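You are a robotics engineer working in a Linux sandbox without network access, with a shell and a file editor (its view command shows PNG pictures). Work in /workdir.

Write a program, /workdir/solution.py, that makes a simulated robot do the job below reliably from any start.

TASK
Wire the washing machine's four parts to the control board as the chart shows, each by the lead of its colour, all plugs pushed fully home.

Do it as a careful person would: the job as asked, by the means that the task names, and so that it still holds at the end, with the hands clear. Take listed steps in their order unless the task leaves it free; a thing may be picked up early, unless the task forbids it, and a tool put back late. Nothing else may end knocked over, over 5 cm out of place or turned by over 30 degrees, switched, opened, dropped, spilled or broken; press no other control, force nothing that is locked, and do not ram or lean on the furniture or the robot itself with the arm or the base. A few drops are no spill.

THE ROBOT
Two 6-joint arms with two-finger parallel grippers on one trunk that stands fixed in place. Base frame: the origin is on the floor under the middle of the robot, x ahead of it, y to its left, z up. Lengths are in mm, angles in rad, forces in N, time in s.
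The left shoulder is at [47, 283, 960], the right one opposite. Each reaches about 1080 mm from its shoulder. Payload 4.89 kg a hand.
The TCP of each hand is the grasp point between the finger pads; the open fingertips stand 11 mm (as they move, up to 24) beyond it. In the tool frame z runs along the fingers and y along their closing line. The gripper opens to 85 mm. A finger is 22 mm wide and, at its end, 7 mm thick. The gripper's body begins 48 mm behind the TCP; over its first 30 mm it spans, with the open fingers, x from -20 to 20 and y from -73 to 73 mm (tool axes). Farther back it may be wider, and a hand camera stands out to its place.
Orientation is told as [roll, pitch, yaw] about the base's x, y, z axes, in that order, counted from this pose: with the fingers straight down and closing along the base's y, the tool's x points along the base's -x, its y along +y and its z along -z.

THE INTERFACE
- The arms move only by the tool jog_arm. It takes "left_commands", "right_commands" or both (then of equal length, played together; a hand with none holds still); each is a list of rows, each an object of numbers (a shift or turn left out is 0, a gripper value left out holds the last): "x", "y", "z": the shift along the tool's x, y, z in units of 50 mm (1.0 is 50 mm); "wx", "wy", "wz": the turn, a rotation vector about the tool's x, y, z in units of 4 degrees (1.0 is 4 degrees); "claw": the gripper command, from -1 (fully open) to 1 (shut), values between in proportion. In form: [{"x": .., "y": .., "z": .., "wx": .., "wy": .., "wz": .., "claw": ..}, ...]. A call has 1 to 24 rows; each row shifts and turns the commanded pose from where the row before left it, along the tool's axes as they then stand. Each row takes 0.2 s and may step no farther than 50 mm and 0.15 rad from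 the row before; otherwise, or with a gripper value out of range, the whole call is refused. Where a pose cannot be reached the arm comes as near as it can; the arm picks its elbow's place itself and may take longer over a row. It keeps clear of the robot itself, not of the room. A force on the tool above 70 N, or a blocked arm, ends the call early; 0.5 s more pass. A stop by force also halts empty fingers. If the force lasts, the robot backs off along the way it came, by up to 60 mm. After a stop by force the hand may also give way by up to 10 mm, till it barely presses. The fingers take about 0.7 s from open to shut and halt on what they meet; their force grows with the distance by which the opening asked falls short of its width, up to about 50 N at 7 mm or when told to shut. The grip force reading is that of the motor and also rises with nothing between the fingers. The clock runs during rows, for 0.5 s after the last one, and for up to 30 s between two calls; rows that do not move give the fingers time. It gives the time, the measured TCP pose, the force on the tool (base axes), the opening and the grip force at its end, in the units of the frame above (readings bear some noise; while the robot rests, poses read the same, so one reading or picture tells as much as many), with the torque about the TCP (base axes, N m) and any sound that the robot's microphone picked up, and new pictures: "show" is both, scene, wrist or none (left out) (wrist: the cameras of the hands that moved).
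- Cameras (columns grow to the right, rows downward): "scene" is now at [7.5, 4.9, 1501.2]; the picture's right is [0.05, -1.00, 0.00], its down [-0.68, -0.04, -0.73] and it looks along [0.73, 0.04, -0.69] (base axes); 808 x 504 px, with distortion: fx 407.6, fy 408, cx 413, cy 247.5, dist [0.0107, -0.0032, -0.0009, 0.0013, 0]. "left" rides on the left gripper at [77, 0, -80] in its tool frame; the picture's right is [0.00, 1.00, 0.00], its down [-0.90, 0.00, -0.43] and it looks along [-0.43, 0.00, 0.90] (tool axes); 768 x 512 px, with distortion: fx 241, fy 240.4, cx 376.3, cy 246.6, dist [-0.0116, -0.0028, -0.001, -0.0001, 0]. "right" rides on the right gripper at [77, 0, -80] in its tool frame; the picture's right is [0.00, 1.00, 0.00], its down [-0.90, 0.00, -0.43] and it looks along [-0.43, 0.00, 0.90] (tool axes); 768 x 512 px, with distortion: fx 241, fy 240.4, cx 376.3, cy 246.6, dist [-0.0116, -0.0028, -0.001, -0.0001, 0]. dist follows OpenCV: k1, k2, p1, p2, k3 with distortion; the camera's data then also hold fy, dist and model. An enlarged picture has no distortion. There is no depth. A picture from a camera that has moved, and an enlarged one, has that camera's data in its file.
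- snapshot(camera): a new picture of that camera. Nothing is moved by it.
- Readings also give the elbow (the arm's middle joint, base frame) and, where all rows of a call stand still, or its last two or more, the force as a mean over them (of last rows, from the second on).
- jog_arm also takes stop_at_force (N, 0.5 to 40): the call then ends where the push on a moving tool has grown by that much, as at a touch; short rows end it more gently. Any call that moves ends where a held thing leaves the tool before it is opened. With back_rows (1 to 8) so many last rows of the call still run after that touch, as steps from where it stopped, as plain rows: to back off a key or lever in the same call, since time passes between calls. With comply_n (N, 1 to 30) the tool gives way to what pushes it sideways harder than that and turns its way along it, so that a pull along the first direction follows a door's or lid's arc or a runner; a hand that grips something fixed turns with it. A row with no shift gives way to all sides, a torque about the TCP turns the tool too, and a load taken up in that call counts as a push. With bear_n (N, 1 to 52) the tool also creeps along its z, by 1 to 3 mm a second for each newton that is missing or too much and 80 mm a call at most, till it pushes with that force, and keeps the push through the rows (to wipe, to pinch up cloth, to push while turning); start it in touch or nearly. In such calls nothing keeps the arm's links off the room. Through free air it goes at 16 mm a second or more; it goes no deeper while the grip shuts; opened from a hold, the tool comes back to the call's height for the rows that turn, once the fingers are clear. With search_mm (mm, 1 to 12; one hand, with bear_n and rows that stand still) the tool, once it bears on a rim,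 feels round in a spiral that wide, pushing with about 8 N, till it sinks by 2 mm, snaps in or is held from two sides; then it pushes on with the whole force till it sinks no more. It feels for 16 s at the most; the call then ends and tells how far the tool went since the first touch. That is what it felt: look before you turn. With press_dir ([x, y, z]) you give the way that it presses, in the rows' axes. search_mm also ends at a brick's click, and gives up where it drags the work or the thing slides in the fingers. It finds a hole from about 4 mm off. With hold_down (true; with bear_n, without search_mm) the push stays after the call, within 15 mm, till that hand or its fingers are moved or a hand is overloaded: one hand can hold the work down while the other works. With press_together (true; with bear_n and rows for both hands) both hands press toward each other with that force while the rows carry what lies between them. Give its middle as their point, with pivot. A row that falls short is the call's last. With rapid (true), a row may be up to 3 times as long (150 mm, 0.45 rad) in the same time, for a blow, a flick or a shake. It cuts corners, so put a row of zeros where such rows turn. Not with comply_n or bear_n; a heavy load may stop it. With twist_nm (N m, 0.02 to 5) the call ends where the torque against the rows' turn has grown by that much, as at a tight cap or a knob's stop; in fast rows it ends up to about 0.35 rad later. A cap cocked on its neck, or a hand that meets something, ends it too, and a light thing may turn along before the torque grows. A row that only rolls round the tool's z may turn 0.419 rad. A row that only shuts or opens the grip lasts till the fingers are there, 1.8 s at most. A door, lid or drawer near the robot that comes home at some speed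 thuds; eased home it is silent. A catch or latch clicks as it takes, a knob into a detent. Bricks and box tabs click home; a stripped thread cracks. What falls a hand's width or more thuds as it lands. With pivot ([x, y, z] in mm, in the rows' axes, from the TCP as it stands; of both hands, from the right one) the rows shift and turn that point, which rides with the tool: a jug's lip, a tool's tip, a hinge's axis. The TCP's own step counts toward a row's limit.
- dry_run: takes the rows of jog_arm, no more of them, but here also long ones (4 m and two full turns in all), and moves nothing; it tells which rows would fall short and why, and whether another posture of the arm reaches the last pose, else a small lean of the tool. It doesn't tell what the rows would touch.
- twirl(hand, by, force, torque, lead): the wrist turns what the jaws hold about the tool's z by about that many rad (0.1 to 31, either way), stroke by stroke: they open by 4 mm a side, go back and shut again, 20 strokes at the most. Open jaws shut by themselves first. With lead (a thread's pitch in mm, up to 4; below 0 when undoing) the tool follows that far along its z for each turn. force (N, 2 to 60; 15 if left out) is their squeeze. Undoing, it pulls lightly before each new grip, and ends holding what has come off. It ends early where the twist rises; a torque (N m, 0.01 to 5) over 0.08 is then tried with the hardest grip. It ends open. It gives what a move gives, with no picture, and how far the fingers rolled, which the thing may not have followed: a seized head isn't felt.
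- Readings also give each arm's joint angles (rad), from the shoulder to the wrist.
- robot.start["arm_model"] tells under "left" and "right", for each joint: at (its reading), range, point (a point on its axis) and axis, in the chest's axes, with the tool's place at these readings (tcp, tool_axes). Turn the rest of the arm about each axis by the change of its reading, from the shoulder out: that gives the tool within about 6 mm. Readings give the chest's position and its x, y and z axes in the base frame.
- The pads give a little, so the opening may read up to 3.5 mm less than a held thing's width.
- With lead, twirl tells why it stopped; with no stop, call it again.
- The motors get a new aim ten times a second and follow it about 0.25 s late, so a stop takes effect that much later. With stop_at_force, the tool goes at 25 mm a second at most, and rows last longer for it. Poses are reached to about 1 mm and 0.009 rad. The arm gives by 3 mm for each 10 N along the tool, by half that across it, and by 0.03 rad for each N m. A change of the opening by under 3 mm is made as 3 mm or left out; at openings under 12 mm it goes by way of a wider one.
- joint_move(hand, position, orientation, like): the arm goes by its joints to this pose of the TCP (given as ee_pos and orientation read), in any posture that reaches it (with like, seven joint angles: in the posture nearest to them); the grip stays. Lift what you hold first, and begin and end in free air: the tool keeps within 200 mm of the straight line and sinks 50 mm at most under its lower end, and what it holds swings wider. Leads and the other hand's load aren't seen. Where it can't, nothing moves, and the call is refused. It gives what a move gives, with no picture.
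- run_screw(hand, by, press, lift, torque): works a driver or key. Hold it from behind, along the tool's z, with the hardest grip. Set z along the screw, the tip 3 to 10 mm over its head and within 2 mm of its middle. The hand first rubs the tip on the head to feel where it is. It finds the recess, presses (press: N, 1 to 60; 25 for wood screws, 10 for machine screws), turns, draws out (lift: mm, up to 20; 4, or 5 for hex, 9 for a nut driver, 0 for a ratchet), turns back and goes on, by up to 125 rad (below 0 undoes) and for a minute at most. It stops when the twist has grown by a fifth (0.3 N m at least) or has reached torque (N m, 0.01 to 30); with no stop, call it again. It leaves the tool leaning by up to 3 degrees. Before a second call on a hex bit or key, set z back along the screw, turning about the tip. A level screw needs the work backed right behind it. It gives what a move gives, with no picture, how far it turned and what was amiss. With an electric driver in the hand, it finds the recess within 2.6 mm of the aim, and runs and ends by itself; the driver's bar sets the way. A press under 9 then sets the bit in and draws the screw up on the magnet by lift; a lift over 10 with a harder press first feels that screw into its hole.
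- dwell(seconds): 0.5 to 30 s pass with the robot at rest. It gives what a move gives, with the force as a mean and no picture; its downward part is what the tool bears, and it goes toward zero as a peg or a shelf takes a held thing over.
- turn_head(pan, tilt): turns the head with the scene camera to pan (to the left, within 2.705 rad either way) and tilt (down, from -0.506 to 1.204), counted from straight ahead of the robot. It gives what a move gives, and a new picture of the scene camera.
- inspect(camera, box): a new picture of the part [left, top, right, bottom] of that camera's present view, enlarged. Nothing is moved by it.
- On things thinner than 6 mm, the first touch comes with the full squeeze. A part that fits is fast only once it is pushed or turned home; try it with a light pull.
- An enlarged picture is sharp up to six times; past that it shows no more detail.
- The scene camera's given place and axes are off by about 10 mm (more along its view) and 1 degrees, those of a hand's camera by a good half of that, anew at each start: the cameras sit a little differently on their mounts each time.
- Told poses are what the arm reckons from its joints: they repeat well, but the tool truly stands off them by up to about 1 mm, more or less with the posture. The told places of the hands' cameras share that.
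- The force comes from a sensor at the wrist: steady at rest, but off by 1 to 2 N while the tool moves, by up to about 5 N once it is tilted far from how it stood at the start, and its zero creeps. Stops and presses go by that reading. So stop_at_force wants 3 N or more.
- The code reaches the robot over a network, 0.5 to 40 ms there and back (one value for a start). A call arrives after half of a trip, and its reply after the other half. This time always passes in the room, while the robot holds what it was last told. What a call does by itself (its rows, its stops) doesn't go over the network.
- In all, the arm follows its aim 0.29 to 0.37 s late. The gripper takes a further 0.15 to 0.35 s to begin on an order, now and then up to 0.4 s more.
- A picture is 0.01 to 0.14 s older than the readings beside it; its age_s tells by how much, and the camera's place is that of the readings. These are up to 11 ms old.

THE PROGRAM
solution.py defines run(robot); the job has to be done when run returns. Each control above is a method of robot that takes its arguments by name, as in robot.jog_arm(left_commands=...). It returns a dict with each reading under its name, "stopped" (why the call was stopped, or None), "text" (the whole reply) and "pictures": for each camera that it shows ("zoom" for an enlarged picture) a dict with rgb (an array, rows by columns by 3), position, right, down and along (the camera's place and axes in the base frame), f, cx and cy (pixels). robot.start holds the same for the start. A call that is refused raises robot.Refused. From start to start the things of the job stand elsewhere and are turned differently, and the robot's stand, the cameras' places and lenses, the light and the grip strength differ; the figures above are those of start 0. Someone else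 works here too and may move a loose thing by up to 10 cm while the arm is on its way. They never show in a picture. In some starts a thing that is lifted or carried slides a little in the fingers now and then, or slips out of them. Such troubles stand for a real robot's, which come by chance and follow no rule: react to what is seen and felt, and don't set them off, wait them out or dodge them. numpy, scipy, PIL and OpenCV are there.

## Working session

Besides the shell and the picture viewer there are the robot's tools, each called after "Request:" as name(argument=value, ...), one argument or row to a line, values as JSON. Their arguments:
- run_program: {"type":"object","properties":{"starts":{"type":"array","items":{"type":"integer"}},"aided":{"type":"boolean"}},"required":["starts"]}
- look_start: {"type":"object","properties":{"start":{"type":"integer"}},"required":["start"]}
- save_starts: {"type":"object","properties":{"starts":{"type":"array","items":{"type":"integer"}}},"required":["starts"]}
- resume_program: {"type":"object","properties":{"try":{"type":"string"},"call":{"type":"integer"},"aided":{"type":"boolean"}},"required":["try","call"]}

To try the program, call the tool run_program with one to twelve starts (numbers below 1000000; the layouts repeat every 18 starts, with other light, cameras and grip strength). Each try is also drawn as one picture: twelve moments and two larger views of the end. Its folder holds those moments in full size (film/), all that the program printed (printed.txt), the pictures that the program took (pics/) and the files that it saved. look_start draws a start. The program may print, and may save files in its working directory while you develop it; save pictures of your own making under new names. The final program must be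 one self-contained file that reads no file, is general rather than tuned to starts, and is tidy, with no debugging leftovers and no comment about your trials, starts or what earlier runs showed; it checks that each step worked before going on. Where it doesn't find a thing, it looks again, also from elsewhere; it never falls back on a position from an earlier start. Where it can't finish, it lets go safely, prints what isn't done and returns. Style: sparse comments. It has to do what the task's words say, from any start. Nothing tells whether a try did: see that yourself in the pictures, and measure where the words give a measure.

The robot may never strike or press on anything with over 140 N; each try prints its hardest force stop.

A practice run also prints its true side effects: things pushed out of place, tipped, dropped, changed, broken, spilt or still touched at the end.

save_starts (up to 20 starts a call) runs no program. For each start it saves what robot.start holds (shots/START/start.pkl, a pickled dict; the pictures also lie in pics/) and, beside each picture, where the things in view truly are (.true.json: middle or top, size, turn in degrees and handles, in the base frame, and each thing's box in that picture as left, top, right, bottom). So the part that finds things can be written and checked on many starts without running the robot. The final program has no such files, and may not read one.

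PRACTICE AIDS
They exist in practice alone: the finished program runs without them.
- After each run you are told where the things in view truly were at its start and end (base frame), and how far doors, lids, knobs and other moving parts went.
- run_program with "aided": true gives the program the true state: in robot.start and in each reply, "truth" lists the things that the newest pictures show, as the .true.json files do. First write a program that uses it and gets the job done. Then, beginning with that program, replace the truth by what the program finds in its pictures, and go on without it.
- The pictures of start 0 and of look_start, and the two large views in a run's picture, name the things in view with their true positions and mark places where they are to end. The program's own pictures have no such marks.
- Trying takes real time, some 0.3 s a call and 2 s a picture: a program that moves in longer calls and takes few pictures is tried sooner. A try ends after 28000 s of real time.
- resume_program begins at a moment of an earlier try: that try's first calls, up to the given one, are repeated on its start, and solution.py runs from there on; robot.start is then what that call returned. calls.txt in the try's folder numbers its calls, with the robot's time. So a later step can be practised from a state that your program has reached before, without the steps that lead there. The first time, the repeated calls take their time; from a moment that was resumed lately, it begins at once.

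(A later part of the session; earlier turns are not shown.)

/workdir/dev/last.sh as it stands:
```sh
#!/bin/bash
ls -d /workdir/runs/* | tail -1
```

```bash
cd /workdir; cd $(dev/last.sh); cut -c1-260 printed.txt | head -80
```

```text
[33 77s] survey  -> P([839.1  39.5 787. ] [0.  0.  0.1]) [('scene', array([0., 0., 0.]), array([0., 0., 0.])), ('right', array([-0.8,  0.4,  6.8]), array([-0.5,  0.8,  0.2])), ('left', array([-0.6,  5.1,  2.1]), array([ 0.1,  0.6, -0.3]))] [[   0.     0.    -0
 [ 275.   169.8   71.8   23.9  -24.   -71.8 -169.5 -269.1]
 [  -0.3   -0.2   -0.     0.     0.1    0.1    0.1    0.2]]
[34 77s] align_scene_camera  -> [ 4.6  1.6 14.5] [-0.6  0.3 -1.3]
chart: {'red': (3, 0), 'yellow': (2, 6), 'green': (5, 7), 'blue': (4, 1)}
[35 77s] ATTEMPT blue 4 None
[41 87s] look_closely ([757.4 521.6 746.8], blue) -> P([757.8 521.3 747.6] [ -0.  -62.7  91.7]) (0.75, 0.83) err [-0.2 -1.3  3.3] true 1.0 90 [740.0, 755.0]
the blue plug can't be reached
[43 93s] ATTEMPT blue 4 None
[50 102s] look_closely ([757.3 521.6 746.9], blue) -> P([758.1 521.3 747.5] [ -0.2 -62.3  91.8]) (0.80, 0.88) err [ 0.  -1.3  3.2] true 1.0 90 [740.0, 755.0]
the blue plug can't be reached
[52 106s] ATTEMPT blue 4 None
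[59 116s] look_closely ([757.3 521.6 746.9], blue) -> P([757.8 521.2 746.8] [  0.8 -61.8  91. ]) (0.79, 0.84) err [-0.3 -1.4  2.4] true 1.0 90 [740.0, 755.0]
the blue plug can't be reached
[61 120s] ATTEMPT blue 4 None
[68 130s] look_closely ([757.3 521.5 746.9], blue) -> P([757.8 521.3 747.5] [-179.7  -61.7   91.3]) (0.76, 0.82) err [-0.3 -1.3  3.1] true 1.0 90 [740.0, 755.0]
the blue plug can't be reached
[70 134s] ATTEMPT yellow 2 None
[79 147s] look_closely ([640.3  53.1 746.9], yellow) -> P([638.8  54.3 747.6] [-0.1  0.  96.9]) (0.69, 0.73) err [-1.6  0.3  0.6] true 6.0 90 [740.0, 755.0]
[87 160s] measure_grip  -> [-5.4  0.  22.4] 30.0 => [-7.5  0.3 31.6] -8.0 | slid [-7.5  0.3 31.6] -8.0 (0.49, 0.65) err [-0.7  5.6 -7.8] true 7.0 90 [785.0, 800.0]
[87 160s] pick  -> G(left lean 60 rise 2.0 w 18.0 flip False) open 18.0
[91 174s] measure_grip  -> [-7.5  0.3 31.6] -8.0 => [-0.3  1.2 17.8] -8.0 | slid [-0.3  1.2 17.8] -8.0 (0.60, 0.82) err [-1.3 -3.3  4.9] true 179.0 38 [815.0, 860.0]
[91 174s] hover  -> socket 2 off [0. 0. 0.] heading -89 spare 97
   [93] stopped in row 9 (left hand): the force on the tool changed by as much as was asked; the commanded pose now li
   [94] the left tool went since the first touch: [0.1, 10.7, -5.2] / stopped in row 3 (left hand): it sank and bears again, or is held from two sides; the commanded pose is now th
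[95 196s] enter (left, P([-0.3  1.2 17.8] [  2.7 -82.  177.7]), P([839.  111.3 787. ] [0.  0.  0.1]), P([840.  113.5 816.6] [-179.7   -8.   -89.5])) TROUBLE the plug's nose hasn't found the hole
the plug's nose hasn't found the hole
[97 198s] ATTEMPT yellow 2 None
[104 210s] look_closely ([768.4 -77.5 747. ], yellow) -> P([765.3 -78.1 749. ] [   0.8   10.9 -126.2]) (0.61, 0.74) err [ 0.5  0.5 -0.5] true 144.0 81 [738.0, 760.0]
[114 230s] measure_grip  -> [-6.5  0.  25.2] 36.0 => [-0.4  0.6 19.9] -11.1 | slid [-0.4  0.6 19.9] -11.1 (0.48, 0.89) err [-1.4 -0.5  5.8] true 144.0 82 [783.0, 804.0]
[114 230s] pick  -> G(left lean 54 rise 5.0 w 18.0 flip False) open 18.0
[116 235s] measure_grip  -> [-0.4  0.6 19.9] -11.1 => [-0.7  1.  19. ] -11.1 | slid [-0.3  1.  16.8] -5.3 (0.80, 0.85) err [-1.3 -2.8  5.5] true 180.0 50 [802.0, 842.0]
[116 235s] hover  -> socket 2 off [0. 0. 0.] heading -90 spare 102
   [118] stopped in row 10 (left hand): the force on the tool changed by as much as was asked; the commanded pose now l
   [119] the left tool went since the first touch: [-1.0, -5.8, -5.3] / stopped in row 3 (left hand): it sank and bears again, or is held from two sides; the commanded pose is now th
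[120 251s] enter (left, P([-0.7  1.  19. ] [  1.4 -78.8 178.9]), P([839.  111.3 787. ] [0.  0.  0.1]), P([839.8 114.3 817.8] [-179.8  -11.1  -89.6])) TROUBLE the plug's nose hasn't found the hole
the plug's nose hasn't found the hole
[122 253s] ATTEMPT yellow 2 None
[129 266s] look_closely ([734.3  16.5 746.9], yellow) -> P([731.6  16.8 749.2] [ 90.1   0.  -17.6]) (0.82, 0.86) err [-0.6 -0.1  0.2] true -157.0 90 [740.0, 758.0]
[139 286s] measure_grip  -> [-9.1  0.  25.2] 30.2 => [-4.7  0.6 21.7] -11.8 | slid [-4.7  0.6 21.7] -11.8 (0.68, 0.86) err [-2.4  0.4  3.3] true -107.0 90 [785.0, 803.0]
[139 286s] pick  -> G(right lean 60 rise 5.0 w 15.0 flip False) open 15.1
[141 292s] measure_grip  -> [-4.7  0.6 21.7] -11.8 => [-8.   0.1 32.4] -32.4 | slid [-8.   0.1 32.4] -32.4 (0.69, 0.83) err [-0.9  0.1 -7.4] true -180.0 42 [804.0, 850.0]
[141 292s] hover  -> socket 2 off [0. 0. 0.] heading -1 spare 83
[143 296s] enter  -> depth 5.5 tip [ 0.3  1.9 -5.5] F [0.2 0.  1.8]
[148 302s] push_home  -> False F [0.3 0.1 1.5]
[151 305s] gap_under  -> None 0.00
the yellow plug hasn't gone home
[153 307s] ATTEMPT yellow 2 None
[163 324s] look_closely ([781.7 107.2 747. ], yellow) -> P([775.6 106.4 752. ] [ 94.6 -16.1 -10.5]) (0.50, 0.67) err [-0.6 -0.1 -0.1] true -6.0 107 [738.0, 769.0]
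[172 345s] pick (G(right lean 40 rise 5.0 w 15.0 flip False), P([775.6 106.4 752. ] [ 94.6 -16.1 -10.5]), yellow) TROUBLE no clean grip on the yellow plug (opening 26 mm)
no clean grip on the yellow plug (opening 26 mm)
[174 347s] ATTEMPT red 3 None
[182 361s] look_closely ([ 772.  -410.8  747. ], red) -> P([ 771.2 -412.   745.3] [  7.4 -66.7 -89.5]) (0.73, 0.81) err [0.2 0.9 1.1] true -174.0 90 [740.0, 755.0]
the red plug can't be reached
[184 365s] ATTEMPT red 3 None
[191 375s] look_closely ([ 772.6 -411.   746.9], red) -> P([ 771.4 -411.8  745.2] [  7.6 -65.8 -89.8]) (0.73, 0.80) err [0.4 0.9 0.9] true -174.0 90 [740.0, 755.0]
the red plug can't be reached
[193 379s] ATTEMPT red 3 None
[200 389s] look_closely ([ 772.  -410.9  746.9], red) -> P([ 770.9 -411.9  745.5] [ -0.3 -67.5 -83.7]) (0.78, 0.83) err [0.1 1.  1.3] true -174.0 90 [740.0, 755.0]
the red plug can't be reached
[202 393s] ATTEMPT red 3 None
[209 403s] look_closely ([ 772.  -410.8  747. ], red) -> P([ 770.9 -410.5  746.4] [  0.3  11.  -84.1]) (0.75, 0.82) err [ 0.2  0.5 -1.2] true -174.0 90 [740.0, 755.0]
[217 416s] measure_grip  -> [-5.7  0.  24.7] 30.3 => [-0.9  0.5 22.1] -9.5 | slid [-0.9  0.5 22.1] -9.5 (0.57, 0.90) err [-0.4  0.1  1.6] true -174.0 90 [785.0, 800.0]
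[217 416s] pick  -> G(right lean 60 rise 2.0 w 18.0 flip False) open 18.0
[221 430s] measure_grip  -> [-0.9  0.5 22.1] -9.5 => [-0.3 -0.1 20.9] -9.3 | slid [-0.2 -0.1 20.6] -9.3 (0.89, 0.90) err [-0.1  1.1  2.7] true 1.0 52 [810.0, 850.0]
[221 430s] hover  -> socket 3 off [0. 0. 0.] heading 90 spare 26
[223 434s] enter  -> depth 4.0 tip [ 0.5  2.3 -4. ] F [-0.5 -0.1  1. ]
[228 440s] push_home  -> False F [-0.1 -0.2 -0.6]
[231 443s] gap_under  -> None 0.17
the red plug hasn't gone home
[233 446s] ATTEMPT green 5 None
[242 461s] look_closely ([684.8  20.1 747. ], green) -> P([682.7  19.8 747.5] [  -0.    0. -100.]) (0.74, 0.75) err [-0.9 -0.1  0.5] true 170.0 90 [740.0, 755.0]
[250 474s] measure_grip  -> [-5.4  0.  22.6] 30.3 => [-1.6  0.9 22.3] -11.1 | slid [-1.6  0.9 22.3] -11.1 (0.73, 0.92) err [-1.9 -1.9  0.7] true 170.0 90 [784.0, 799.0]
[250 474s] pick  -> G(left lean 60 rise 2.0 w 18.0 flip False) open 18.0
[252 479s] measure_grip  -> [-1.6  0.9 22.3] -11.1 => [-1.2  0.9 18.5] 1.1 | slid [-1.2  0.9 18.5] 1.1 (0.79, 0.91) err [-1.1 -1.5  3.3] true 180.0 42 [805.0, 849.0]
[252 479s] hover  -> socket 5 off [0. 0. 0.] heading -90 spare 16
   [254] stopped in row 9 (left hand): the force on the tool changed by as much as was asked; the commanded pose now li
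   [255] the left tool went since the first touch: [-4.9, 10.1, -0.6]
[256 499s] enter (left, P([-1.2  0.9 18.5] [173.5 -88.9   6.2]), P([839.2 -32.3 787.2] [0.  0.  0.1]), P([840.1 -33.9 817.7] [-179.9    1.1  -90.2])) TROUBLE the plug's nose hasn't found the hole
the plug's nose hasn't found the hole
```

```bash
cd /workdir && ls && wc -l src/*.py dev/*.py && cat src/a_geom.py src/b_vision.py
```

```text
build.sh
dev
pics
runs
shots
solution.py
src
start0
v
  110 src/a_geom.py
  292 src/b_vision.py
  116 src/c_arm.py
  214 src/d_cell.py
  341 src/e_job.py
   57 dev/base.py
   25 dev/c1.py
   65 dev/debug.py
   23 dev/e1.py
   34 dev/e2.py
   10 dev/e3.py
   37 dev/e4.py
   43 dev/e5.py
    8 dev/h1.py
   45 dev/h2.py
   17 dev/h3.py
   29 dev/h4.py
   15 dev/h5.py
   22 dev/k1.py
   32 dev/kin.py
   12 dev/mont.py
   20 dev/t1.py
   30 dev/vis0.py
 1597 total
"""Wires a washing machine's four parts to the control board, as the chart on the table shows.

The plugs lie flat and the sockets face up, so each plug is gripped with the hand leaning over its
cable, tipped nose down and pushed home with the hand leaning the other way.
Lengths are in mm, angles in rad, forces in N.
"""
import itertools
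import math

import cv2
import numpy as np
from scipy.optimize import least_squares, linear_sum_assignment
from scipy.spatial.transform import Rotation

X, Y, Z = np.eye(3)
DEG = math.pi / 180

# Plug axes: toward the nose, across the wide side, across the thin side; origin in the body's middle.
BODY = np.array([12.0, 9.0, 7.5])
EDGE_RADIUS = 1.0
NOSE_TIP = 25.0
NOSE_LENGTH = NOSE_TIP - BODY[0]
LEAD_SPAN = 275.0

# Panel axes: away from the robot, along the row of sockets, up; origin amid the sockets' tops.
SOCKET_ROW = np.array([276.0, 170.0, 72.0, 24.0, -24.0, -72.0, -170.0, -270.0])
BOARD_SOCKETS = (2, 3, 4, 5)
PART_SOCKETS = (0, 1, 6, 7)
SOCKET_OVER_TABLE = 47.0
SOCKET_OVER_PANEL = 35.0
BENCH_HEIGHT = 750.0

FINGER_TIP = 23.5
FINGER_HALF_WIDTH = 11.0

# Hue range in degrees and least saturation.
COLOURS = {"red": (-25, 17, 0.5), "yellow": (39, 72, 0.52), "green": (95, 165, 0.33), "blue": (205, 245, 0.4)}


class Trouble(Exception):
    """A step didn't work out."""


def unit(v):
    return v / np.linalg.norm(v)


def wrap(angle):
    return (angle + math.pi) % (2 * math.pi) - math.pi


def turned(rotvec):
    return Rotation.from_rotvec(rotvec).as_matrix()


def rotvec_of(matrix):
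    return Rotation.from_matrix(matrix).as_rotvec()


def level(angle):
    return np.array([math.cos(angle), math.sin(angle), 0.0])


def bearing(v):
    return math.atan2(v[1], v[0])


def angle_about(axis, a, b):
    return math.atan2(axis @ np.cross(a, b), a @ b - (a @ axis) * (b @ axis))


def tool_axes(heading, tilt):
    """Hand with its camera on the side `heading`; a positive tilt swings the fingers to that side."""
    x = level(heading) * math.cos(tilt) + Z * math.sin(tilt)
    z = level(heading) * math.sin(tilt) - Z * math.cos(tilt)
    return np.column_stack([x, np.cross(z, x), z])


def heading_of(axes):
    return math.atan2(axes[0, 1], -axes[1, 1])


class Pose:
    """A place and three axes (the columns of R)."""

    def __init__(self, p, R):
        self.p, self.R = np.asarray(p, float), np.asarray(R, float)

    def __matmul__(self, other):
        return Pose(self.at(other.p), self.R @ other.R)

    def at(self, local):
        return self.p + np.asarray(local, float) @ self.R.T

    def local(self, point):
        return (np.asarray(point, float) - self.p) @ self.R

    def inverse(self):
        return Pose(-self.p @ self.R, self.R.T)

    def shifted(self, by):
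        return Pose(self.p + by, self.R)


def grid(a, b):
    return np.stack(np.broadcast_arrays(a[:, None], b[None, :], 0.0), -1)


def span(half, step):
    return np.arange(-half, half + step / 2, step)


class View:
    """A picture with its camera. `mount` corrects the told camera pose, `balance` the colour cast."""

    def __init__(self, picture, mount=np.zeros(6), balance=np.ones(3)):
        self.rgb, self.balance = picture["rgb"], balance
        u, _, vt = np.linalg.svd(np.array([picture["right"], picture["down"], picture["along"]], float).T)
        self.told = Pose(picture["position"], u @ vt)
        self.focal = np.array([picture["f"], picture.get("fy", picture["f"])])
        self.centre = np.array([picture["cx"], picture["cy"]])
        self.dist = np.array(picture.get("dist", np.zeros(5)), float)
        self.size = np.array(self.rgb.shape[1::-1])
        self.remount(mount)

    def remount(self, mount):
        self.pose = self.told @ Pose(mount[:3], turned(mount[3:]))
        return self

    def _distort(self, n):
        k1, k2, p1, p2, k3 = self.dist
        x, y = n[..., 0], n[..., 1]
        r = np.minimum(x * x + y * y, 5.0)
        gain = 1 + r * (k1 + r * (k2 + r * k3))
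        return np.stack([x * gain + 2 * p1 * x * y + p2 * (r + 2 * x * x),
                         y * gain + p1 * (r + 2 * y * y) + 2 * p2 * x * y], -1)

    def project(self, points):
        c = self.pose.local(points)
        n = np.clip(c[..., :2] / np.maximum(c[..., 2:], 1e-3), -5, 5)
        return self._distort(n) * self.focal + self.centre

    def sees(self, points):
        pixel = self.project(points)
        return ((pixel >= 0) & (pixel <= self.size - 1)).all(-1)

    def ray(self, pixel):
        seen = (np.asarray(pixel, float) - self.centre) / self.focal
        n = seen.copy()
        for _ in range(6):
            n += seen - self._distort(n)
        return unit(self.pose.R @ np.append(n, 1.0))

    def colours(self):
        return (self.rgb * self.balance).astype(np.float32)

    def sample(self, points):
        pixel = self.project(points).astype(np.float32)
        return cv2.remap(self.colours(), pixel[..., 0], pixel[..., 1], cv2.INTER_LINEAR)


def colour_mask(image, colour):
    low, high, saturation = COLOURS[colour]
    hue, sat, value = cv2.split(cv2.cvtColor(image, cv2.COLOR_RGB2HSV))
    return (((hue - low) % 360 < high - low) & (sat > saturation) & (sat * value > 7)).astype(np.uint8)


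def disc(radius):
    size = 2 * max(1, round(radius)) + 1
    return cv2.getStructuringElement(cv2.MORPH_ELLIPSE, (size, size))


def hole_match(view, frame, half_u, half_v, step, blur):
    """How much each place of the frame's plane looks like a socket's black hole in its white top."""
    u, v = span(10, step), span(12, step)
    hole = np.outer(np.clip((6.5 - abs(u)) / step + 0.5, 0, 1), np.clip((4.7 - abs(v)) / step + 0.5, 0, 1))
    template = cv2.GaussianBlur((1 - hole).astype(np.float32), (0, 0), blur / step)
    image = view.sample(frame.at(grid(span(half_u + 10, step), span(half_v + 12, step)))).mean(-1)
    return cv2.matchTemplate(image, template, cv2.TM_CCOEFF_NORMED)


def find_hole(view, frame, reach):
    """The pixel of the hole near the frame's origin, or None."""
    step = 0.25
    if not view.sees(frame.p):
        return None
    match = hole_match(view, frame, reach, reach, step, 0.6)
    i, j = np.unravel_index(match.argmax(), match.shape)
    if match[i, j] < 0.88 or not (0 < i < len(match) - 1 and 0 < j < len(match) - 1):
        return None
    peak = [k + (m[0] - m[2]) / (2 * (m[0] + m[2] - 2 * m[1]))
            for k, m in ((i, match[i - 1:i + 2, j]), (j, match[i, j - 1:j + 2]))]
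    return view.project(frame.at([peak[0] * step - reach, peak[1] * step - reach, 0]))


def find_socket_row(view, frame, half_u, half_v, yaw_range, blur):
    """The panel's frame from the pattern of its holes; their spacing gives the height."""
    match = np.maximum(hole_match(view, frame, half_u, half_v, 1.0, blur), 0) ** 4
    match = cv2.resize(cv2.dilate(match, np.ones((3, 5), np.uint8)), None, fx=0.5, fy=0.5, interpolation=cv2.INTER_AREA)
    pad, (rows, cols) = 170, match.shape
    padded = np.pad(match, pad)
    best = (0,)
    for yaw, scale in itertools.product(span(yaw_range, 0.6 * DEG), 1 + span(0.09, 0.01)):
        shifts = pad + np.rint(np.outer(SOCKET_ROW * scale / 2, level(yaw + math.pi / 2)[:2])).astype(int)
        total = sum(padded[i:i + rows, j:j + cols] for i, j in shifts)
        i, j = np.unravel_index(total.argmax(), total.shape)
        if total[i, j] > best[0]:
            best = (total[i, j], yaw, scale, frame.at([2 * i + 0.5 - half_u, 2 * j + 0.5 - half_v, 0]))
    if best[0] < 3:
        return None
    _, yaw, scale, middle = best
    return Pose(view.pose.p + (middle - view.pose.p) / scale, turned(Z * yaw) @ frame.R)


def ray_miss(view, pixel, point):
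    """By how much a pixel's ray misses a point, across the picture."""
    ray, offset = view.ray(pixel), point - view.pose.p
    return (offset - ray * (offset @ ray)) @ view.pose.R[:, :2]


def mount_prior(mount):
    return np.r_[mount[:3] * 0.05, mount[3:] * 25]


def chart_text(brightness, region):
    """The white writing in one of the chart's black fields, upright and cropped."""
    outline = cv2.convexHull(cv2.findNonZero(region))[:, 0].astype(np.float32)
    corners = outline[[np.argmax(outline @ d) for d in ((-1, -1), (1, -1), (1, 1), (-1, 1))]]
    width, height = 160, 80
    warp = cv2.getPerspectiveTransform(corners, np.float32([[0, 0], [width, 0], [width, height], [0, height]]))
    field = cv2.warpPerspective(brightness, warp, (width, height))[5:-5, 4:-4]
    ink = cv2.findNonZero((field > (field.min() + field.max()) / 2).astype(np.uint8))
    x, y, w, h = cv2.boundingRect(ink)
    return field[y:y + h, x:x + w]


def read_chart(view):
    """For each colour whose bar joins two black fields: the writing at the bar's left and right."""
    image = cv2.GaussianBlur(view.colours(), (0, 0), 0.7)
    brightness = image.max(-1)
    dark = (brightness < 0.33 * np.percentile(brightness, 95)).astype(np.uint8)
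    fields = cv2.connectedComponents(dark)[1]
    rows = {}
    for colour in COLOURS:
        count, labels, stats, _ = cv2.connectedComponentsWithStats(colour_mask(image, colour) & (1 - dark))
        for k in sorted(range(1, count), key=lambda k: -stats[k, cv2.CC_STAT_AREA])[:6]:
            ys, xs = np.nonzero(labels == k)
            length = np.ptp(xs)
            if length < 40 or not 0.03 < len(xs) / length ** 2 < 0.15:
                continue
            line = np.polyfit(xs, ys, 1)
            ends = []
            for end, way in ((xs.min(), -1), (xs.max(), 1)):
                x = np.rint(end + way * np.linspace(1, 0.08 * length, 8))
                hit = fields[np.clip(np.rint(np.polyval(line, x)), 0, len(dark) - 1).astype(int),
                             np.clip(x, 0, dark.shape[1] - 1).astype(int)]
                region = (fields == np.bincount(hit[hit > 0], minlength=1).argmax()).astype(np.uint8)
                if hit.any() and 0.04 < region.sum() / length ** 2 < 0.3:
                    ends.append(chart_text(brightness, region))
            if len(ends) == 2:
                rows[colour] = ends
                break
    return rows


def text_likeness(text, label):
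    """How well writing from the chart fits a label, which is sampled at 3 pixels a mm."""
    best = -1.0
    for height, width in itertools.product(range(15, 40, 2), range(16, 112, 2)):
        if 0.5 < (width / height) / (text.shape[1] / text.shape[0]) < 1.7:
            template = cv2.resize(text, (width, height), interpolation=cv2.INTER_AREA)
            template = cv2.copyMakeBorder(template, 3, 3, 5, 5, cv2.BORDER_CONSTANT, value=float(text.min()))
            best = max(best, cv2.matchTemplate(-label, template, cv2.TM_CCOEFF_NORMED).max())
    return best


class Silhouette:
    """Signed distance to the outline of one colour, in a plane square to the line of sight."""

    def __init__(self, view, centre, colour, half=40.0, step=0.16):
        self.eye, self.half, self.step = view.pose.p, half, step
        self.range = np.linalg.norm(centre - self.eye)
        z = unit(centre - self.eye)
        x = unit(np.cross(view.pose.R[:, 1], z))
        self.plane = Pose(centre, np.column_stack([x, np.cross(z, x), z]))
        image = cv2.GaussianBlur(view.sample(self.plane.at(grid(span(half, step), span(half, step)))), (0, 0), 1.0)
        mask = cv2.morphologyEx(colour_mask(image, colour), cv2.MORPH_CLOSE, disc(0.5 / step))
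        mask = cv2.morphologyEx(mask, cv2.MORPH_OPEN, disc(0.5 / step))
        outside, inside = (np.minimum(cv2.distanceTransform(m, cv2.DIST_L2, 5), 500) for m in (1 - mask, mask))
        distance = cv2.GaussianBlur(np.where(mask, 0.5 - inside, outside - 0.5) * step, (0, 0), 1.0)
        self.field = np.dstack([distance, *np.gradient(distance, step)]).astype(np.float32)

    def thick_spots(self):
        """Rays through the middles of patches that are too thick to be cable, the nearest first."""
        count, _, _, middles = cv2.connectedComponentsWithStats((self.field[..., 0] < -4.8).astype(np.uint8))
        spots = sorted((m[::-1] * self.step - self.half for m in middles[1:count]), key=np.linalg.norm)
        return [unit(self.plane.at([u, v, 0]) - self.eye) for u, v in spots]

    def distance(self, points):
        """The distance at each point's own depth, and its gradient in space."""
        c = (points - self.eye) @ self.plane.R
        depth = c[..., 2:] / self.range
        flat = c[..., :2] / depth
        pixel = ((flat + self.half) / self.step).astype(np.float32)
        f = cv2.remap(self.field, pixel[..., 1], pixel[..., 0], cv2.INTER_LINEAR, borderMode=cv2.BORDER_REPLICATE)
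        along = (f[..., :1] - (f[..., 1:] * flat).sum(-1, keepdims=True)) / self.range
        return f[..., 0] * depth[..., 0], np.concatenate([f[..., 1:], along], -1) @ self.plane.R.T


def body_edges():
    """Points on the edges of the body's core, with the normals of the two faces that meet there."""
    core, rows = BODY - EDGE_RADIUS, []
    for i, j, k in ((0, 1, 2), (1, 0, 2), (2, 0, 1)):
        for a, b, t in itertools.product((-1, 1), (-1, 1), np.linspace(-0.9, 0.9, 8 if i == 0 else 6)):
            point, first, second = np.zeros((3, 3))
            point[[i, j, k]] = core[[i, j, k]] * [t, a, b]
            first[j], second[k] = a, b
            if not (i and a < 0 and abs(t) < 0.5):
                rows.append((point, first, second))
    return np.array(rows).transpose(1, 0, 2)


EDGE_POINTS, EDGE_FACE_A, EDGE_FACE_B = body_edges()
SLEEVE = np.array([(along, side * radius) for along, radius in ((-16, 3.3), (-17.5, 3.0), (-19, 2.7)) for side in (-1, 1)])


def outline_errors(silhouette, p, R):
    """For many plug poses: outline points, their distance from the seen outline, its gradient, their weight."""
    eye = np.einsum("nij,ni->nj", R, silhouette.eye - p)[:, None]
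    sight = eye - EDGE_POINTS
    on_outline = ((sight * EDGE_FACE_A).sum(-1) > 0) != ((sight * EDGE_FACE_B).sum(-1) > 0)
    across = np.cross(X, eye)
    across /= np.linalg.norm(across, axis=-1, keepdims=True) + 1e-9
    local = np.concatenate([EDGE_POINTS + 0 * eye, SLEEVE[:, :1] * X + SLEEVE[:, 1:] * across], 1)
    arms = local @ R.transpose(0, 2, 1)
    error, gradient = silhouette.distance(p[:, None] + arms)
    error[:, :len(EDGE_POINTS)] += EDGE_RADIUS
    sleeve_clear = abs(eye[..., 0]) < 0.75 * np.linalg.norm(eye[..., 1:], axis=-1) + 0 * SLEEVE[:, 0]
    return arms, error, gradient, np.concatenate([on_outline, sleeve_clear], 1).astype(float)


def fit_plug(silhouettes, guesses, slack, axes=np.eye(3)):
    """Fits the plug's outline from each guess; returns the best pose and the share of outline that fits.

    `slack` is how far the pose may stray from its guess, along and about `axes`.
    """
    p, R = np.array([g.p for g in guesses]), np.array([g.R for g in guesses])
    stiffness = np.kron(np.eye(2), axes) @ np.diag((0.4 / np.asarray(slack)) ** 2) @ np.kron(np.eye(2), axes).T
    strayed = np.zeros((len(p), 6))
    for scale in (4, 3, 2, 2, 1.5, 1, 1, 0.7, 0.7, 0.5, 0.5, 0.4, 0.4, 0.4, 0.4):
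        normal = stiffness + np.diag([1, 1, 1, 100, 100, 100]) * 0.02 * scale ** 2 + 0 * strayed[..., None]
        slope = strayed @ stiffness
        for silhouette in silhouettes:
            arms, error, gradient, weight = outline_errors(silhouette, p, R)
            weight /= (1 + (error / scale) ** 2) ** 2
            jacobian = np.concatenate([gradient, np.cross(arms, gradient)], -1)
            normal += np.einsum("nk,nki,nkj->nij", weight, jacobian, jacobian)
            slope += np.einsum("nk,nki->ni", weight * error, jacobian)
        change = -np.linalg.solve(normal, slope[..., None])[..., 0]
        strayed += change
        p, R = p + change[:, :3], turned(change[:, 3:]) @ R
    share = 0
    for silhouette in silhouettes:
        _, error, _, weight = outline_errors(silhouette, p, R)
        share += (weight * np.exp(-(error / 0.7) ** 2)).sum(1) / np.maximum(weight.sum(1), 1) / len(silhouettes)
    best = share.argmax()
    return Pose(p[best], R[best]), share[best]


def plug_axes(yaw, pitch, roll):
    return Rotation.from_euler("xyz", [roll, -pitch, yaw]).as_matrix()


def closest_point(eyes, rays):
    across = [np.eye(3) - np.outer(r, r) for r in rays]
    point = np.linalg.solve(sum(across) + 1e-9 * np.eye(3), sum(a @ e for a, e in zip(across, eyes)))
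    return point, max(np.linalg.norm(a @ (point - e)) for a, e in zip(across, eyes))


def locate_plug(views, near, colour, table, taken):
    """The pose and fit of a loose plug seen in several views; `taken` are the places of seated plugs."""
    rough = [Silhouette(view, near, colour, 70.0, 0.4) for view in views]
    best = (None, 0.0)
    for pair in itertools.combinations(rough, 2):
        for rays in itertools.product(*(s.thick_spots()[:3] for s in pair)):
            middle, miss = closest_point([s.eye for s in pair], rays)
            if miss > 5 or np.linalg.norm(middle - near) > 120 or any(np.linalg.norm(middle - t) < 20 for t in taken):
                continue
            fine = [Silhouette(view, middle, colour) for view in views]
            yaws = np.arange(0, 360, 20) * DEG
            lying = [Pose([*middle[:2], table + height], plug_axes(yaw, 0, roll))
                     for yaw in yaws for roll, height in ((0, BODY[2]), (90 * DEG, BODY[1]))]
            found = fit_plug(fine, lying, [30, 30, 0.4, 0.003, 0.003, 1])
            anyhow = [Pose(middle, plug_axes(yaw, pitch * DEG, roll * DEG))
                      for yaw in yaws for pitch in (-70, -35, 0, 35, 70) for roll in (0, 45, 90, 135)]
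            propped = fit_plug(fine, anyhow + [found[0]], [30, 30, 30, 1, 1, 1])
            if propped[1] > found[1] + 0.04:
                found = propped
            best = max(best, found, key=lambda f: f[1])
        if best[1] > 0.75:
            break
    return best
```

```bash
cd /workdir && cat src/c_arm.py src/d_cell.py
```

```text
class Linkage:
    """Inverse kinematics of one arm, in the posture that it starts in."""

    def __init__(self, start, name):
        model, joints = start["arm_model"][name], [0, 1, 3, 4, 5, 6]
        chest = Pose(start["chest position"], np.array(start["chest axes"]).T)
        self.rest, self.limits = np.array(model["at"])[joints], np.array(model["range"])[joints]
        points = chest.at(np.array(model["point"])[joints])
        axes = [unit(chest.R @ model["axis"][j]) for j in joints]
        tool = chest @ Pose(model["tcp"], np.array(model["tool_axes"]).T)
        wrist = tool.p + tool.R[:, 2] * ((points[4] - tool.p) @ tool.R[:, 2])
        self.base, self.hand_length = points[0], np.linalg.norm(tool.p - wrist)
        self.offset, self.knuckle = (wrist - self.base) @ axes[1], (wrist - points[3]) @ axes[4]
        self.upper, self.fore = (np.linalg.norm(np.cross(points[k + 1] - points[k], axes[1])) for k in (1, 2))
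        self.branch = np.sign(axes[4] @ np.cross(axes[1], tool.R[:, 2]))
        self.signs = np.sign([axes[0] @ Z, 1, axes[2] @ axes[1], axes[3] @ axes[1], 1, axes[5] @ tool.R[:, 2]])
        self.rest_angles = self._angles(tool)[0]

    def _angles(self, pose):
        x, _, z = pose.R.T
        wrist = pose.p - z * self.hand_length
        out = wrist - self.base
        swing = bearing(out) - math.asin(np.clip(self.offset / math.hypot(out[0], out[1]), -1, 1))
        ahead, pivot = level(swing), level(swing + math.pi / 2)
        bend_axis = self.branch * unit(np.cross(pivot, z))
        knuckle = wrist - bend_axis * self.knuckle
        forward, up = (knuckle - self.base) @ ahead, knuckle[2] - self.base[2]
        length = math.hypot(forward, up)
        elbow = math.acos(np.clip((length ** 2 - self.upper ** 2 - self.fore ** 2) / (2 * self.upper * self.fore), -1, 1))
        shoulder = math.atan2(forward, up) - math.atan2(self.fore * math.sin(elbow), self.upper + self.fore * math.cos(elbow))
        angles = [swing, shoulder, elbow, angle_about(pivot, Z, bend_axis) - shoulder - elbow,
                  angle_about(bend_axis, pivot, z), angle_about(z, bend_axis, x)]
        return np.array(angles), self.upper + self.fore - length, np.array([wrist, knuckle, knuckle - pivot * self.offset])

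    def solve(self, pose):
        """Joint angles, spare reach (below 0 where the pose can't be had) and the wrist's three housings."""
        angles, spare, housings = self._angles(pose)
        middle = self.limits.mean(1)
        joints = middle + wrap(self.rest + self.signs * (angles - self.rest_angles) - middle)
        if (abs(joints - middle) > np.ptp(self.limits, axis=1) / 2 - 0.04).any() or abs(math.sin(joints[4])) < 0.3:
            spare = -1.0
        return joints, spare, housings


def hand_spheres(opening):
    """The hand as spheres (x, y, z, radius) in the tool's axes."""
    spheres = [(0, 0, -100, 42), (0, 0, -135, 42), (83, 0, -90, 19), (55, 0, -105, 10), (0, 0, -62, 20)]
    spheres += [(-48, y, z, 10) for y in (-10, 10) for z in (-88, -118)]
    for side in (-1, 1):
        gap = opening / 2
        spheres += [(x, side * (gap + 3.5), z, 3.5) for x in (-7.5, 7.5) for z in (FINGER_TIP - 3.5, 13, 6, -1, -8)]
        spheres += [(x, side * (gap + 9), z, 4) for x in (-4, 4) for z in (6, -2)]
        spheres += [(0, side * (gap + 12), -18, 13), (0, side * (gap + 21), -38, 17), (0, side * (gap / 2 + 32), -62, 20)]
    return np.array(spheres, float)


def between(a, b, spin, step, angle):
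    """Poses from a to b, turning by `spin` about the vertical on the way."""
    rest = rotvec_of(turned(-Z * spin) @ b.R @ a.R.T)
    count = max(1, math.ceil(max(np.linalg.norm(b.p - a.p) / step, math.hypot(spin, np.linalg.norm(rest)) / angle)))
    return [Pose(a.p + (b.p - a.p) * t, turned(Z * spin * t) @ turned(rest * t) @ a.R) for t in np.arange(1, count + 1) / count]


class Arm:
    """Moves one arm and keeps track of its commanded pose."""

    def __init__(self, robot, name):
        self.robot, self.name, self.reply = robot, name, robot.start
        self.side = 1 if name == "left" else -1
        self.linkage = Linkage(robot.start, name)
        self.aim = self.pose

    @property
    def pose(self):
        R = Rotation.from_euler("xyz", self.reply[f"{self.name}_orientation"]).as_matrix()
        return Pose(self.reply[f"{self.name}_ee_pos"], R @ tool_axes(math.pi, 0))

    @property
    def opening(self):
        return self.reply[f"{self.name}_opening"]

    @property
    def force(self):
        return np.array(self.reply[f"{self.name}_wrist_force"], float)

    def send(self, rows, **options):
        self.reply = self.robot.jog_arm(**{f"{self.name}_commands": rows}, **options)
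        if self.reply["stopped"]:
            self.aim = self.pose
        return not self.reply["stopped"]

    def follow(self, poses, **options):
        """Goes through the poses, one to a row; False if the arm was stopped."""
        for first in range(0, len(poses), 24):
            rows = []
            for pose in poses[first:first + 24]:
                step = self.aim.inverse() @ pose
                values = np.r_[step.p / 50, rotvec_of(step.R) / (4 * DEG)]
                rows.append(dict(zip(("x", "y", "z", "wx", "wy", "wz"), map(float, values))))
                self.aim = pose
            if not self.send(rows, **options):
                return False
        return True

    def line(self, goal, step=20.0, **options):
        spin = wrap(heading_of(goal.R) - heading_of(self.aim.R))
        return self.follow(between(self.aim, goal, spin, step, 0.1), **options)

    def open_to(self, opening):
        self.send([{"claw": float(1 - opening / 42.5)}])

    def shut(self):
        self.open_to(0)
        return self.opening


class Cell:
    """The robot's cameras, and what they have shown of the panel and the chart."""

    def __init__(self, robot):
        self.robot = robot
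        self.arms = [Arm(robot, "left"), Arm(robot, "right")]
        self.lenses = {name: View(picture) for name, picture in robot.start["pictures"].items()}
        self.brackets = {arm.name: arm.pose.inverse() @ self.lenses[arm.name].told for arm in self.arms}
        self.mounts = {name: np.zeros(6) for name in self.lenses}
        self.balances = {name: np.ones(3) for name in self.lenses}
        self.panel = self.holes = None
        self.seated = {}

    @property
    def table(self):
        return self.panel.p[2] - SOCKET_OVER_TABLE

    def socket(self, index):
        return Pose(self.holes[index], self.panel.R)

    def snapshot(self, camera):
        return View(self.robot.snapshot(camera=camera)["pictures"][camera], self.mounts[camera], self.balances[camera])

    def zoom(self, camera, points, margin):
        """An enlarged picture that holds the points with `margin` mm around them."""
        lens = self.lenses[camera]
        for arm in self.arms:
            if arm.name == camera:
                lens.told = arm.pose @ self.brackets[camera]
        around = np.reshape(points, (-1, 1, 3)) + margin * np.vstack([np.eye(3), -np.eye(3)])
        pixels = lens.remount(self.mounts[camera]).project(around.reshape(-1, 3))
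        low, high = pixels.min(0), pixels.max(0)
        size = lens.size * np.clip(((high - low) / lens.size).max(), 1 / 6, 0.95)
        corner = np.clip((low + high - size) / 2, 0, lens.size - size)
        reply = self.robot.inspect(camera=camera, box=[int(v) for v in (*corner, *(corner + size))])
        return View(reply["pictures"]["zoom"], self.mounts[camera], self.balances[camera])

    def obstacles(self):
        """Boxes (u0, u1, v0, v1, top) in the panel's axes: table, panel, board, parts, chart, sockets, plugs."""
        boxes = [(-900, 900, -1500, 1500, -SOCKET_OVER_TABLE), (-47, 122, -336, 336, -SOCKET_OVER_PANEL),
                 (-23, 105, -96, 96, -22), (65, 105, -96, 96, 2), (135, 900, -1500, 1500, 330)]
        for k, v in enumerate(SOCKET_ROW):
            boxes.append((-12, 12, v - 15, v + 15, 0))
            if k in PART_SOCKETS:
                boxes.append((14, 115, v - 38, v + 38, 2))
            if k in self.seated:
                boxes.append((-9, 9, v - 7.5, v + 7.5, 32))
        return np.array(boxes, float)

    def clearance(self, centres, radii):
        if self.panel is None:
            return (centres[:, 2] - radii).min() - BENCH_HEIGHT - 2 * SOCKET_OVER_TABLE
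        u, v, z = self.panel.local(centres).T[..., None]
        u0, u1, v0, v1, top = self.obstacles().T
        gaps = np.stack([np.maximum(u0 - u, u - u1), np.maximum(v0 - v, v - v1), z - top])
        return (np.linalg.norm(np.maximum(gaps, 0), axis=0).min(1) - radii).min()

    def spare_reach(self, arm, pose, spheres, margin):
        """The arm's spare reach at a pose; below 0 where it can't get there or comes too near to something."""
        _, spare, housings = arm.linkage.solve(pose)
        if spare < 0 or self.clearance(np.vstack([pose.at(spheres[:, :3]), housings]), np.r_[spheres[:, 3], 62, 62, 62]) < margin:
            return -1.0
        return spare

    def leg(self, arm, a, b, spheres, margin, step):
        """A straight stretch that the arm can follow, turning either way round, or None."""
        short = wrap(heading_of(b.R) - heading_of(a.R))
        for spin in (short, short - math.copysign(2 * math.pi, short)):
            poses = between(a, b, spin, step, step / 270)
            joints = np.array([arm.linkage.solve(pose)[0] for pose in [a] + poses])
            if abs(np.diff(joints, axis=0)).max() < 1 and all(self.spare_reach(arm, p, spheres, margin) > 2 for p in poses):
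                return poses
        return None

    def route(self, arm, start, goal, spheres, height, step, allowed=lambda pose: True):
        """Poses that lead up to `height`, across and down to the goal, or None."""
        def stations(pose):
            for cost, (pull, upright) in enumerate(itertools.product((0, 60, 140), (False, True))):
                place = np.r_[pose.p[:2] + pull * unit(arm.linkage.base[:2] - pose.p[:2]), max(height, pose.p[2])]
                station = Pose(place, tool_axes(heading_of(pose.R), 0) if upright else pose.R)
                if allowed(station):
                    yield cost, station

        ups = [(cost, self.leg(arm, start, s, spheres, 0, step)) for cost, s in stations(start)]
        downs = [(cost, s, self.leg(arm, s, goal, spheres, 0, step)) for cost, s in stations(goal)]
        for (_, up), (_, station, down) in sorted(itertools.product(ups, downs), key=lambda pair: pair[0][0] + pair[1][0]):
            across = up and down and self.leg(arm, up[-1], station, spheres, 8, step)
            if across:
                return up + across + down
        return None

    def fly(self, arm, goal):
        """Takes the empty hand over everything on the table to the goal."""
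        height = (BENCH_HEIGHT if self.panel is None else self.table) + 170
        poses = self.route(arm, arm.aim, goal, hand_spheres(arm.opening), height, 36.0)
        if poses is None or not arm.follow(poses + [goal] * 2):
            raise Trouble(f"the {arm.name} hand can't get to {np.round(goal.p)}")

    def park(self, arm):
        place = Pose([500, arm.side * 520, BENCH_HEIGHT + 250], tool_axes(math.pi, 0))
        if np.linalg.norm(arm.aim.p - place.p) > 5:
            self.fly(arm, place)

    def within_reach(self, arm, pose):
        """The pose, drawn toward the shoulder as far as need be."""
        for _ in range(40):
            if arm.linkage.solve(pose)[1] > 20:
                break
            pose = pose.shifted(np.r_[10 * unit(arm.linkage.base[:2] - pose.p[:2]), 0])
        return pose

    def even_out_colours(self, camera, view):
        """Takes the colour cast from the grey table in front of the panel."""
        spots = self.panel.at(grid(np.arange(-150, -60, 3.0), span(300, 3.0)) - Z * SOCKET_OVER_TABLE)
        grey = np.median(view.sample(spots)[view.sees(spots)], axis=0) / view.balance
        self.balances[camera] = grey.mean() / grey

    def find_panel(self):
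        bench = Pose([850, 0, BENCH_HEIGHT + SOCKET_OVER_TABLE], np.eye(3))
        for pan, tilt in ((None, None), (0.0, 0.75), (0.3, 0.75), (-0.3, 0.75)):
            if pan is not None:
                self.lenses["scene"] = View(self.robot.turn_head(pan=pan, tilt=tilt)["pictures"]["scene"])
            view = self.zoom("scene", [bench.at([u, v, 0]) for u in (-150, 150) for v in (-450, 450)], 30)
            self.panel = find_socket_row(view, bench, 250, 620, 18 * DEG, 1.2)
            if self.panel is not None:
                return
        raise Trouble("the panel isn't in sight")

    def adjust(self, sightings):
        """Fits the holes' places and the hand cameras' mounts to all sightings of the holes."""
        names = [arm.name for arm in self.arms]

        def errors(x):
            holes, mounts = x[12:].reshape(-1, 3), dict(zip(names, x[:12].reshape(2, 6)))
            misses = [ray_miss(view.remount(mounts[name]), pixel, holes[k]) for name, view, k, pixel in sightings]
            steps = np.diff(holes, axis=0) / np.diff(SOCKET_ROW)[:, None]
            row = np.r_[(steps - level(bearing(steps.mean(0)))).ravel() * 15, (holes[:, 2] - holes[:, 2].mean()) * 0.5]
            return np.concatenate(misses + [mount_prior(m) for m in mounts.values()] + [row])

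        x = least_squares(errors, np.concatenate([self.mounts[n] for n in names] + [self.holes.ravel()]), loss="soft_l1").x
        self.mounts.update(zip(names, x[:12].reshape(2, 6)))
        self.holes = x[12:].reshape(-1, 3)
        along = level(bearing(SOCKET_ROW @ (self.holes - self.holes.mean(0))))
        self.panel = Pose(self.holes.mean(0) - along * SOCKET_ROW.mean(), np.column_stack([np.cross(along, Z), along, Z]))

    def survey(self):
        """Looks at the holes from all round with both hands; returns the pictures of the labels."""
        sightings, labels = [], {}
        for arm in self.arms:
            s, seen = arm.side, 0
            for u, v, up, heading, tilt in ((-30, 110, 150, 180, 0), (0, 60, 110, 90, -30), (-20, 200, 110, 90, 25),
                                            (-30, 190, 100, 180, -25), (-10, 130, 110, 270, 0), (-30, 130, 105, 180, 5)):
                axes = self.panel.R @ tool_axes(s * heading * DEG, tilt * DEG)
                self.fly(arm, self.within_reach(arm, Pose(self.panel.at([u, s * v, up]), axes)))
                view = self.snapshot(arm.name)
                if self.holes is None:
                    found = find_socket_row(view, self.panel, 90, 380, 5 * DEG, 0.8)
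                    found = found and (find_socket_row(view, found, 30, 330, 2 * DEG, 0.8) or found)
                    if found is None:
                        continue
                    self.panel, self.holes = found, found.at(np.outer(SOCKET_ROW, Y))
                pixels = {k: find_hole(view, self.socket(k), 14) for k in range(len(SOCKET_ROW))}
                new = [(arm.name, view, k, pixel) for k, pixel in pixels.items() if pixel is not None]
                if not seen and new:
                    self.even_out_colours(arm.name, view)
                sightings += new
                seen += len(new)
                if len(sightings) >= 4:
                    self.adjust(sightings)
            if seen < 10:
                raise Trouble(f"the {arm.name} camera doesn't show the sockets")
            for pair in ((0, 1), (2, 3)) if s > 0 else ((4, 5), (6, 7)):
                spots = {k: self.socket(k).shifted(self.panel.R @ [-33, 0, -SOCKET_OVER_PANEL]) for k in pair}
                view = self.zoom(arm.name, [spot.p for spot in spots.values()], 30)
                for k, spot in spots.items():
                    labels[k] = view.sample(spot.at(-grid(span(10, 1 / 3), span(22, 1 / 3)))).max(-1)
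            self.park(arm)
        return labels

    def align_scene_camera(self):
        view = self.zoom("scene", self.holes, 60)
        self.even_out_colours("scene", view)
        row = find_socket_row(view, self.panel, 70, 360, 4 * DEG, 1.2)
        if row is None:
            raise Trouble("the head camera doesn't show the sockets")
        pixels = view.project(row.at(np.outer(SOCKET_ROW, Y)))
        for _ in range(2):
            def errors(mount):
                misses = [ray_miss(view.remount(mount), p, hole) for p, hole in zip(pixels, self.holes)]
                return np.concatenate(misses + [mount_prior(mount)])

            self.mounts["scene"] = least_squares(errors, self.mounts["scene"], loss="soft_l1").x
            view.remount(self.mounts["scene"])
            exact = [find_hole(view, self.socket(k), 6) for k in range(len(SOCKET_ROW))]
            pixels = [p if e is None else e for p, e in zip(pixels, exact)]

    def read_wiring(self, labels):
        """For each colour, its socket on the board and its part's socket."""
        for middle, half in ((0, 300), (120, 250), (-120, 250), (0, 480)):
            corners = [self.panel.at([u, middle + v, z]) for u, z in ((150, -30), (330, 240)) for v in (-half, half)]
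            rows = read_chart(self.zoom("scene", corners, 0))
            if len(rows) < len(COLOURS):
                continue
            columns = []
            for side, sockets in enumerate((BOARD_SOCKETS, PART_SOCKETS)):
                likeness = np.array([[text_likeness(rows[c][side], labels[k]) for k in sockets] for c in COLOURS])
                order = linear_sum_assignment(-likeness)
                if likeness[order].mean() > 0.6:
                    columns.append([sockets[k] for k in order[1]])
            if len(columns) == 2:
                return dict(zip(COLOURS, zip(*columns)))
        raise Trouble("the chart can't be read")
```

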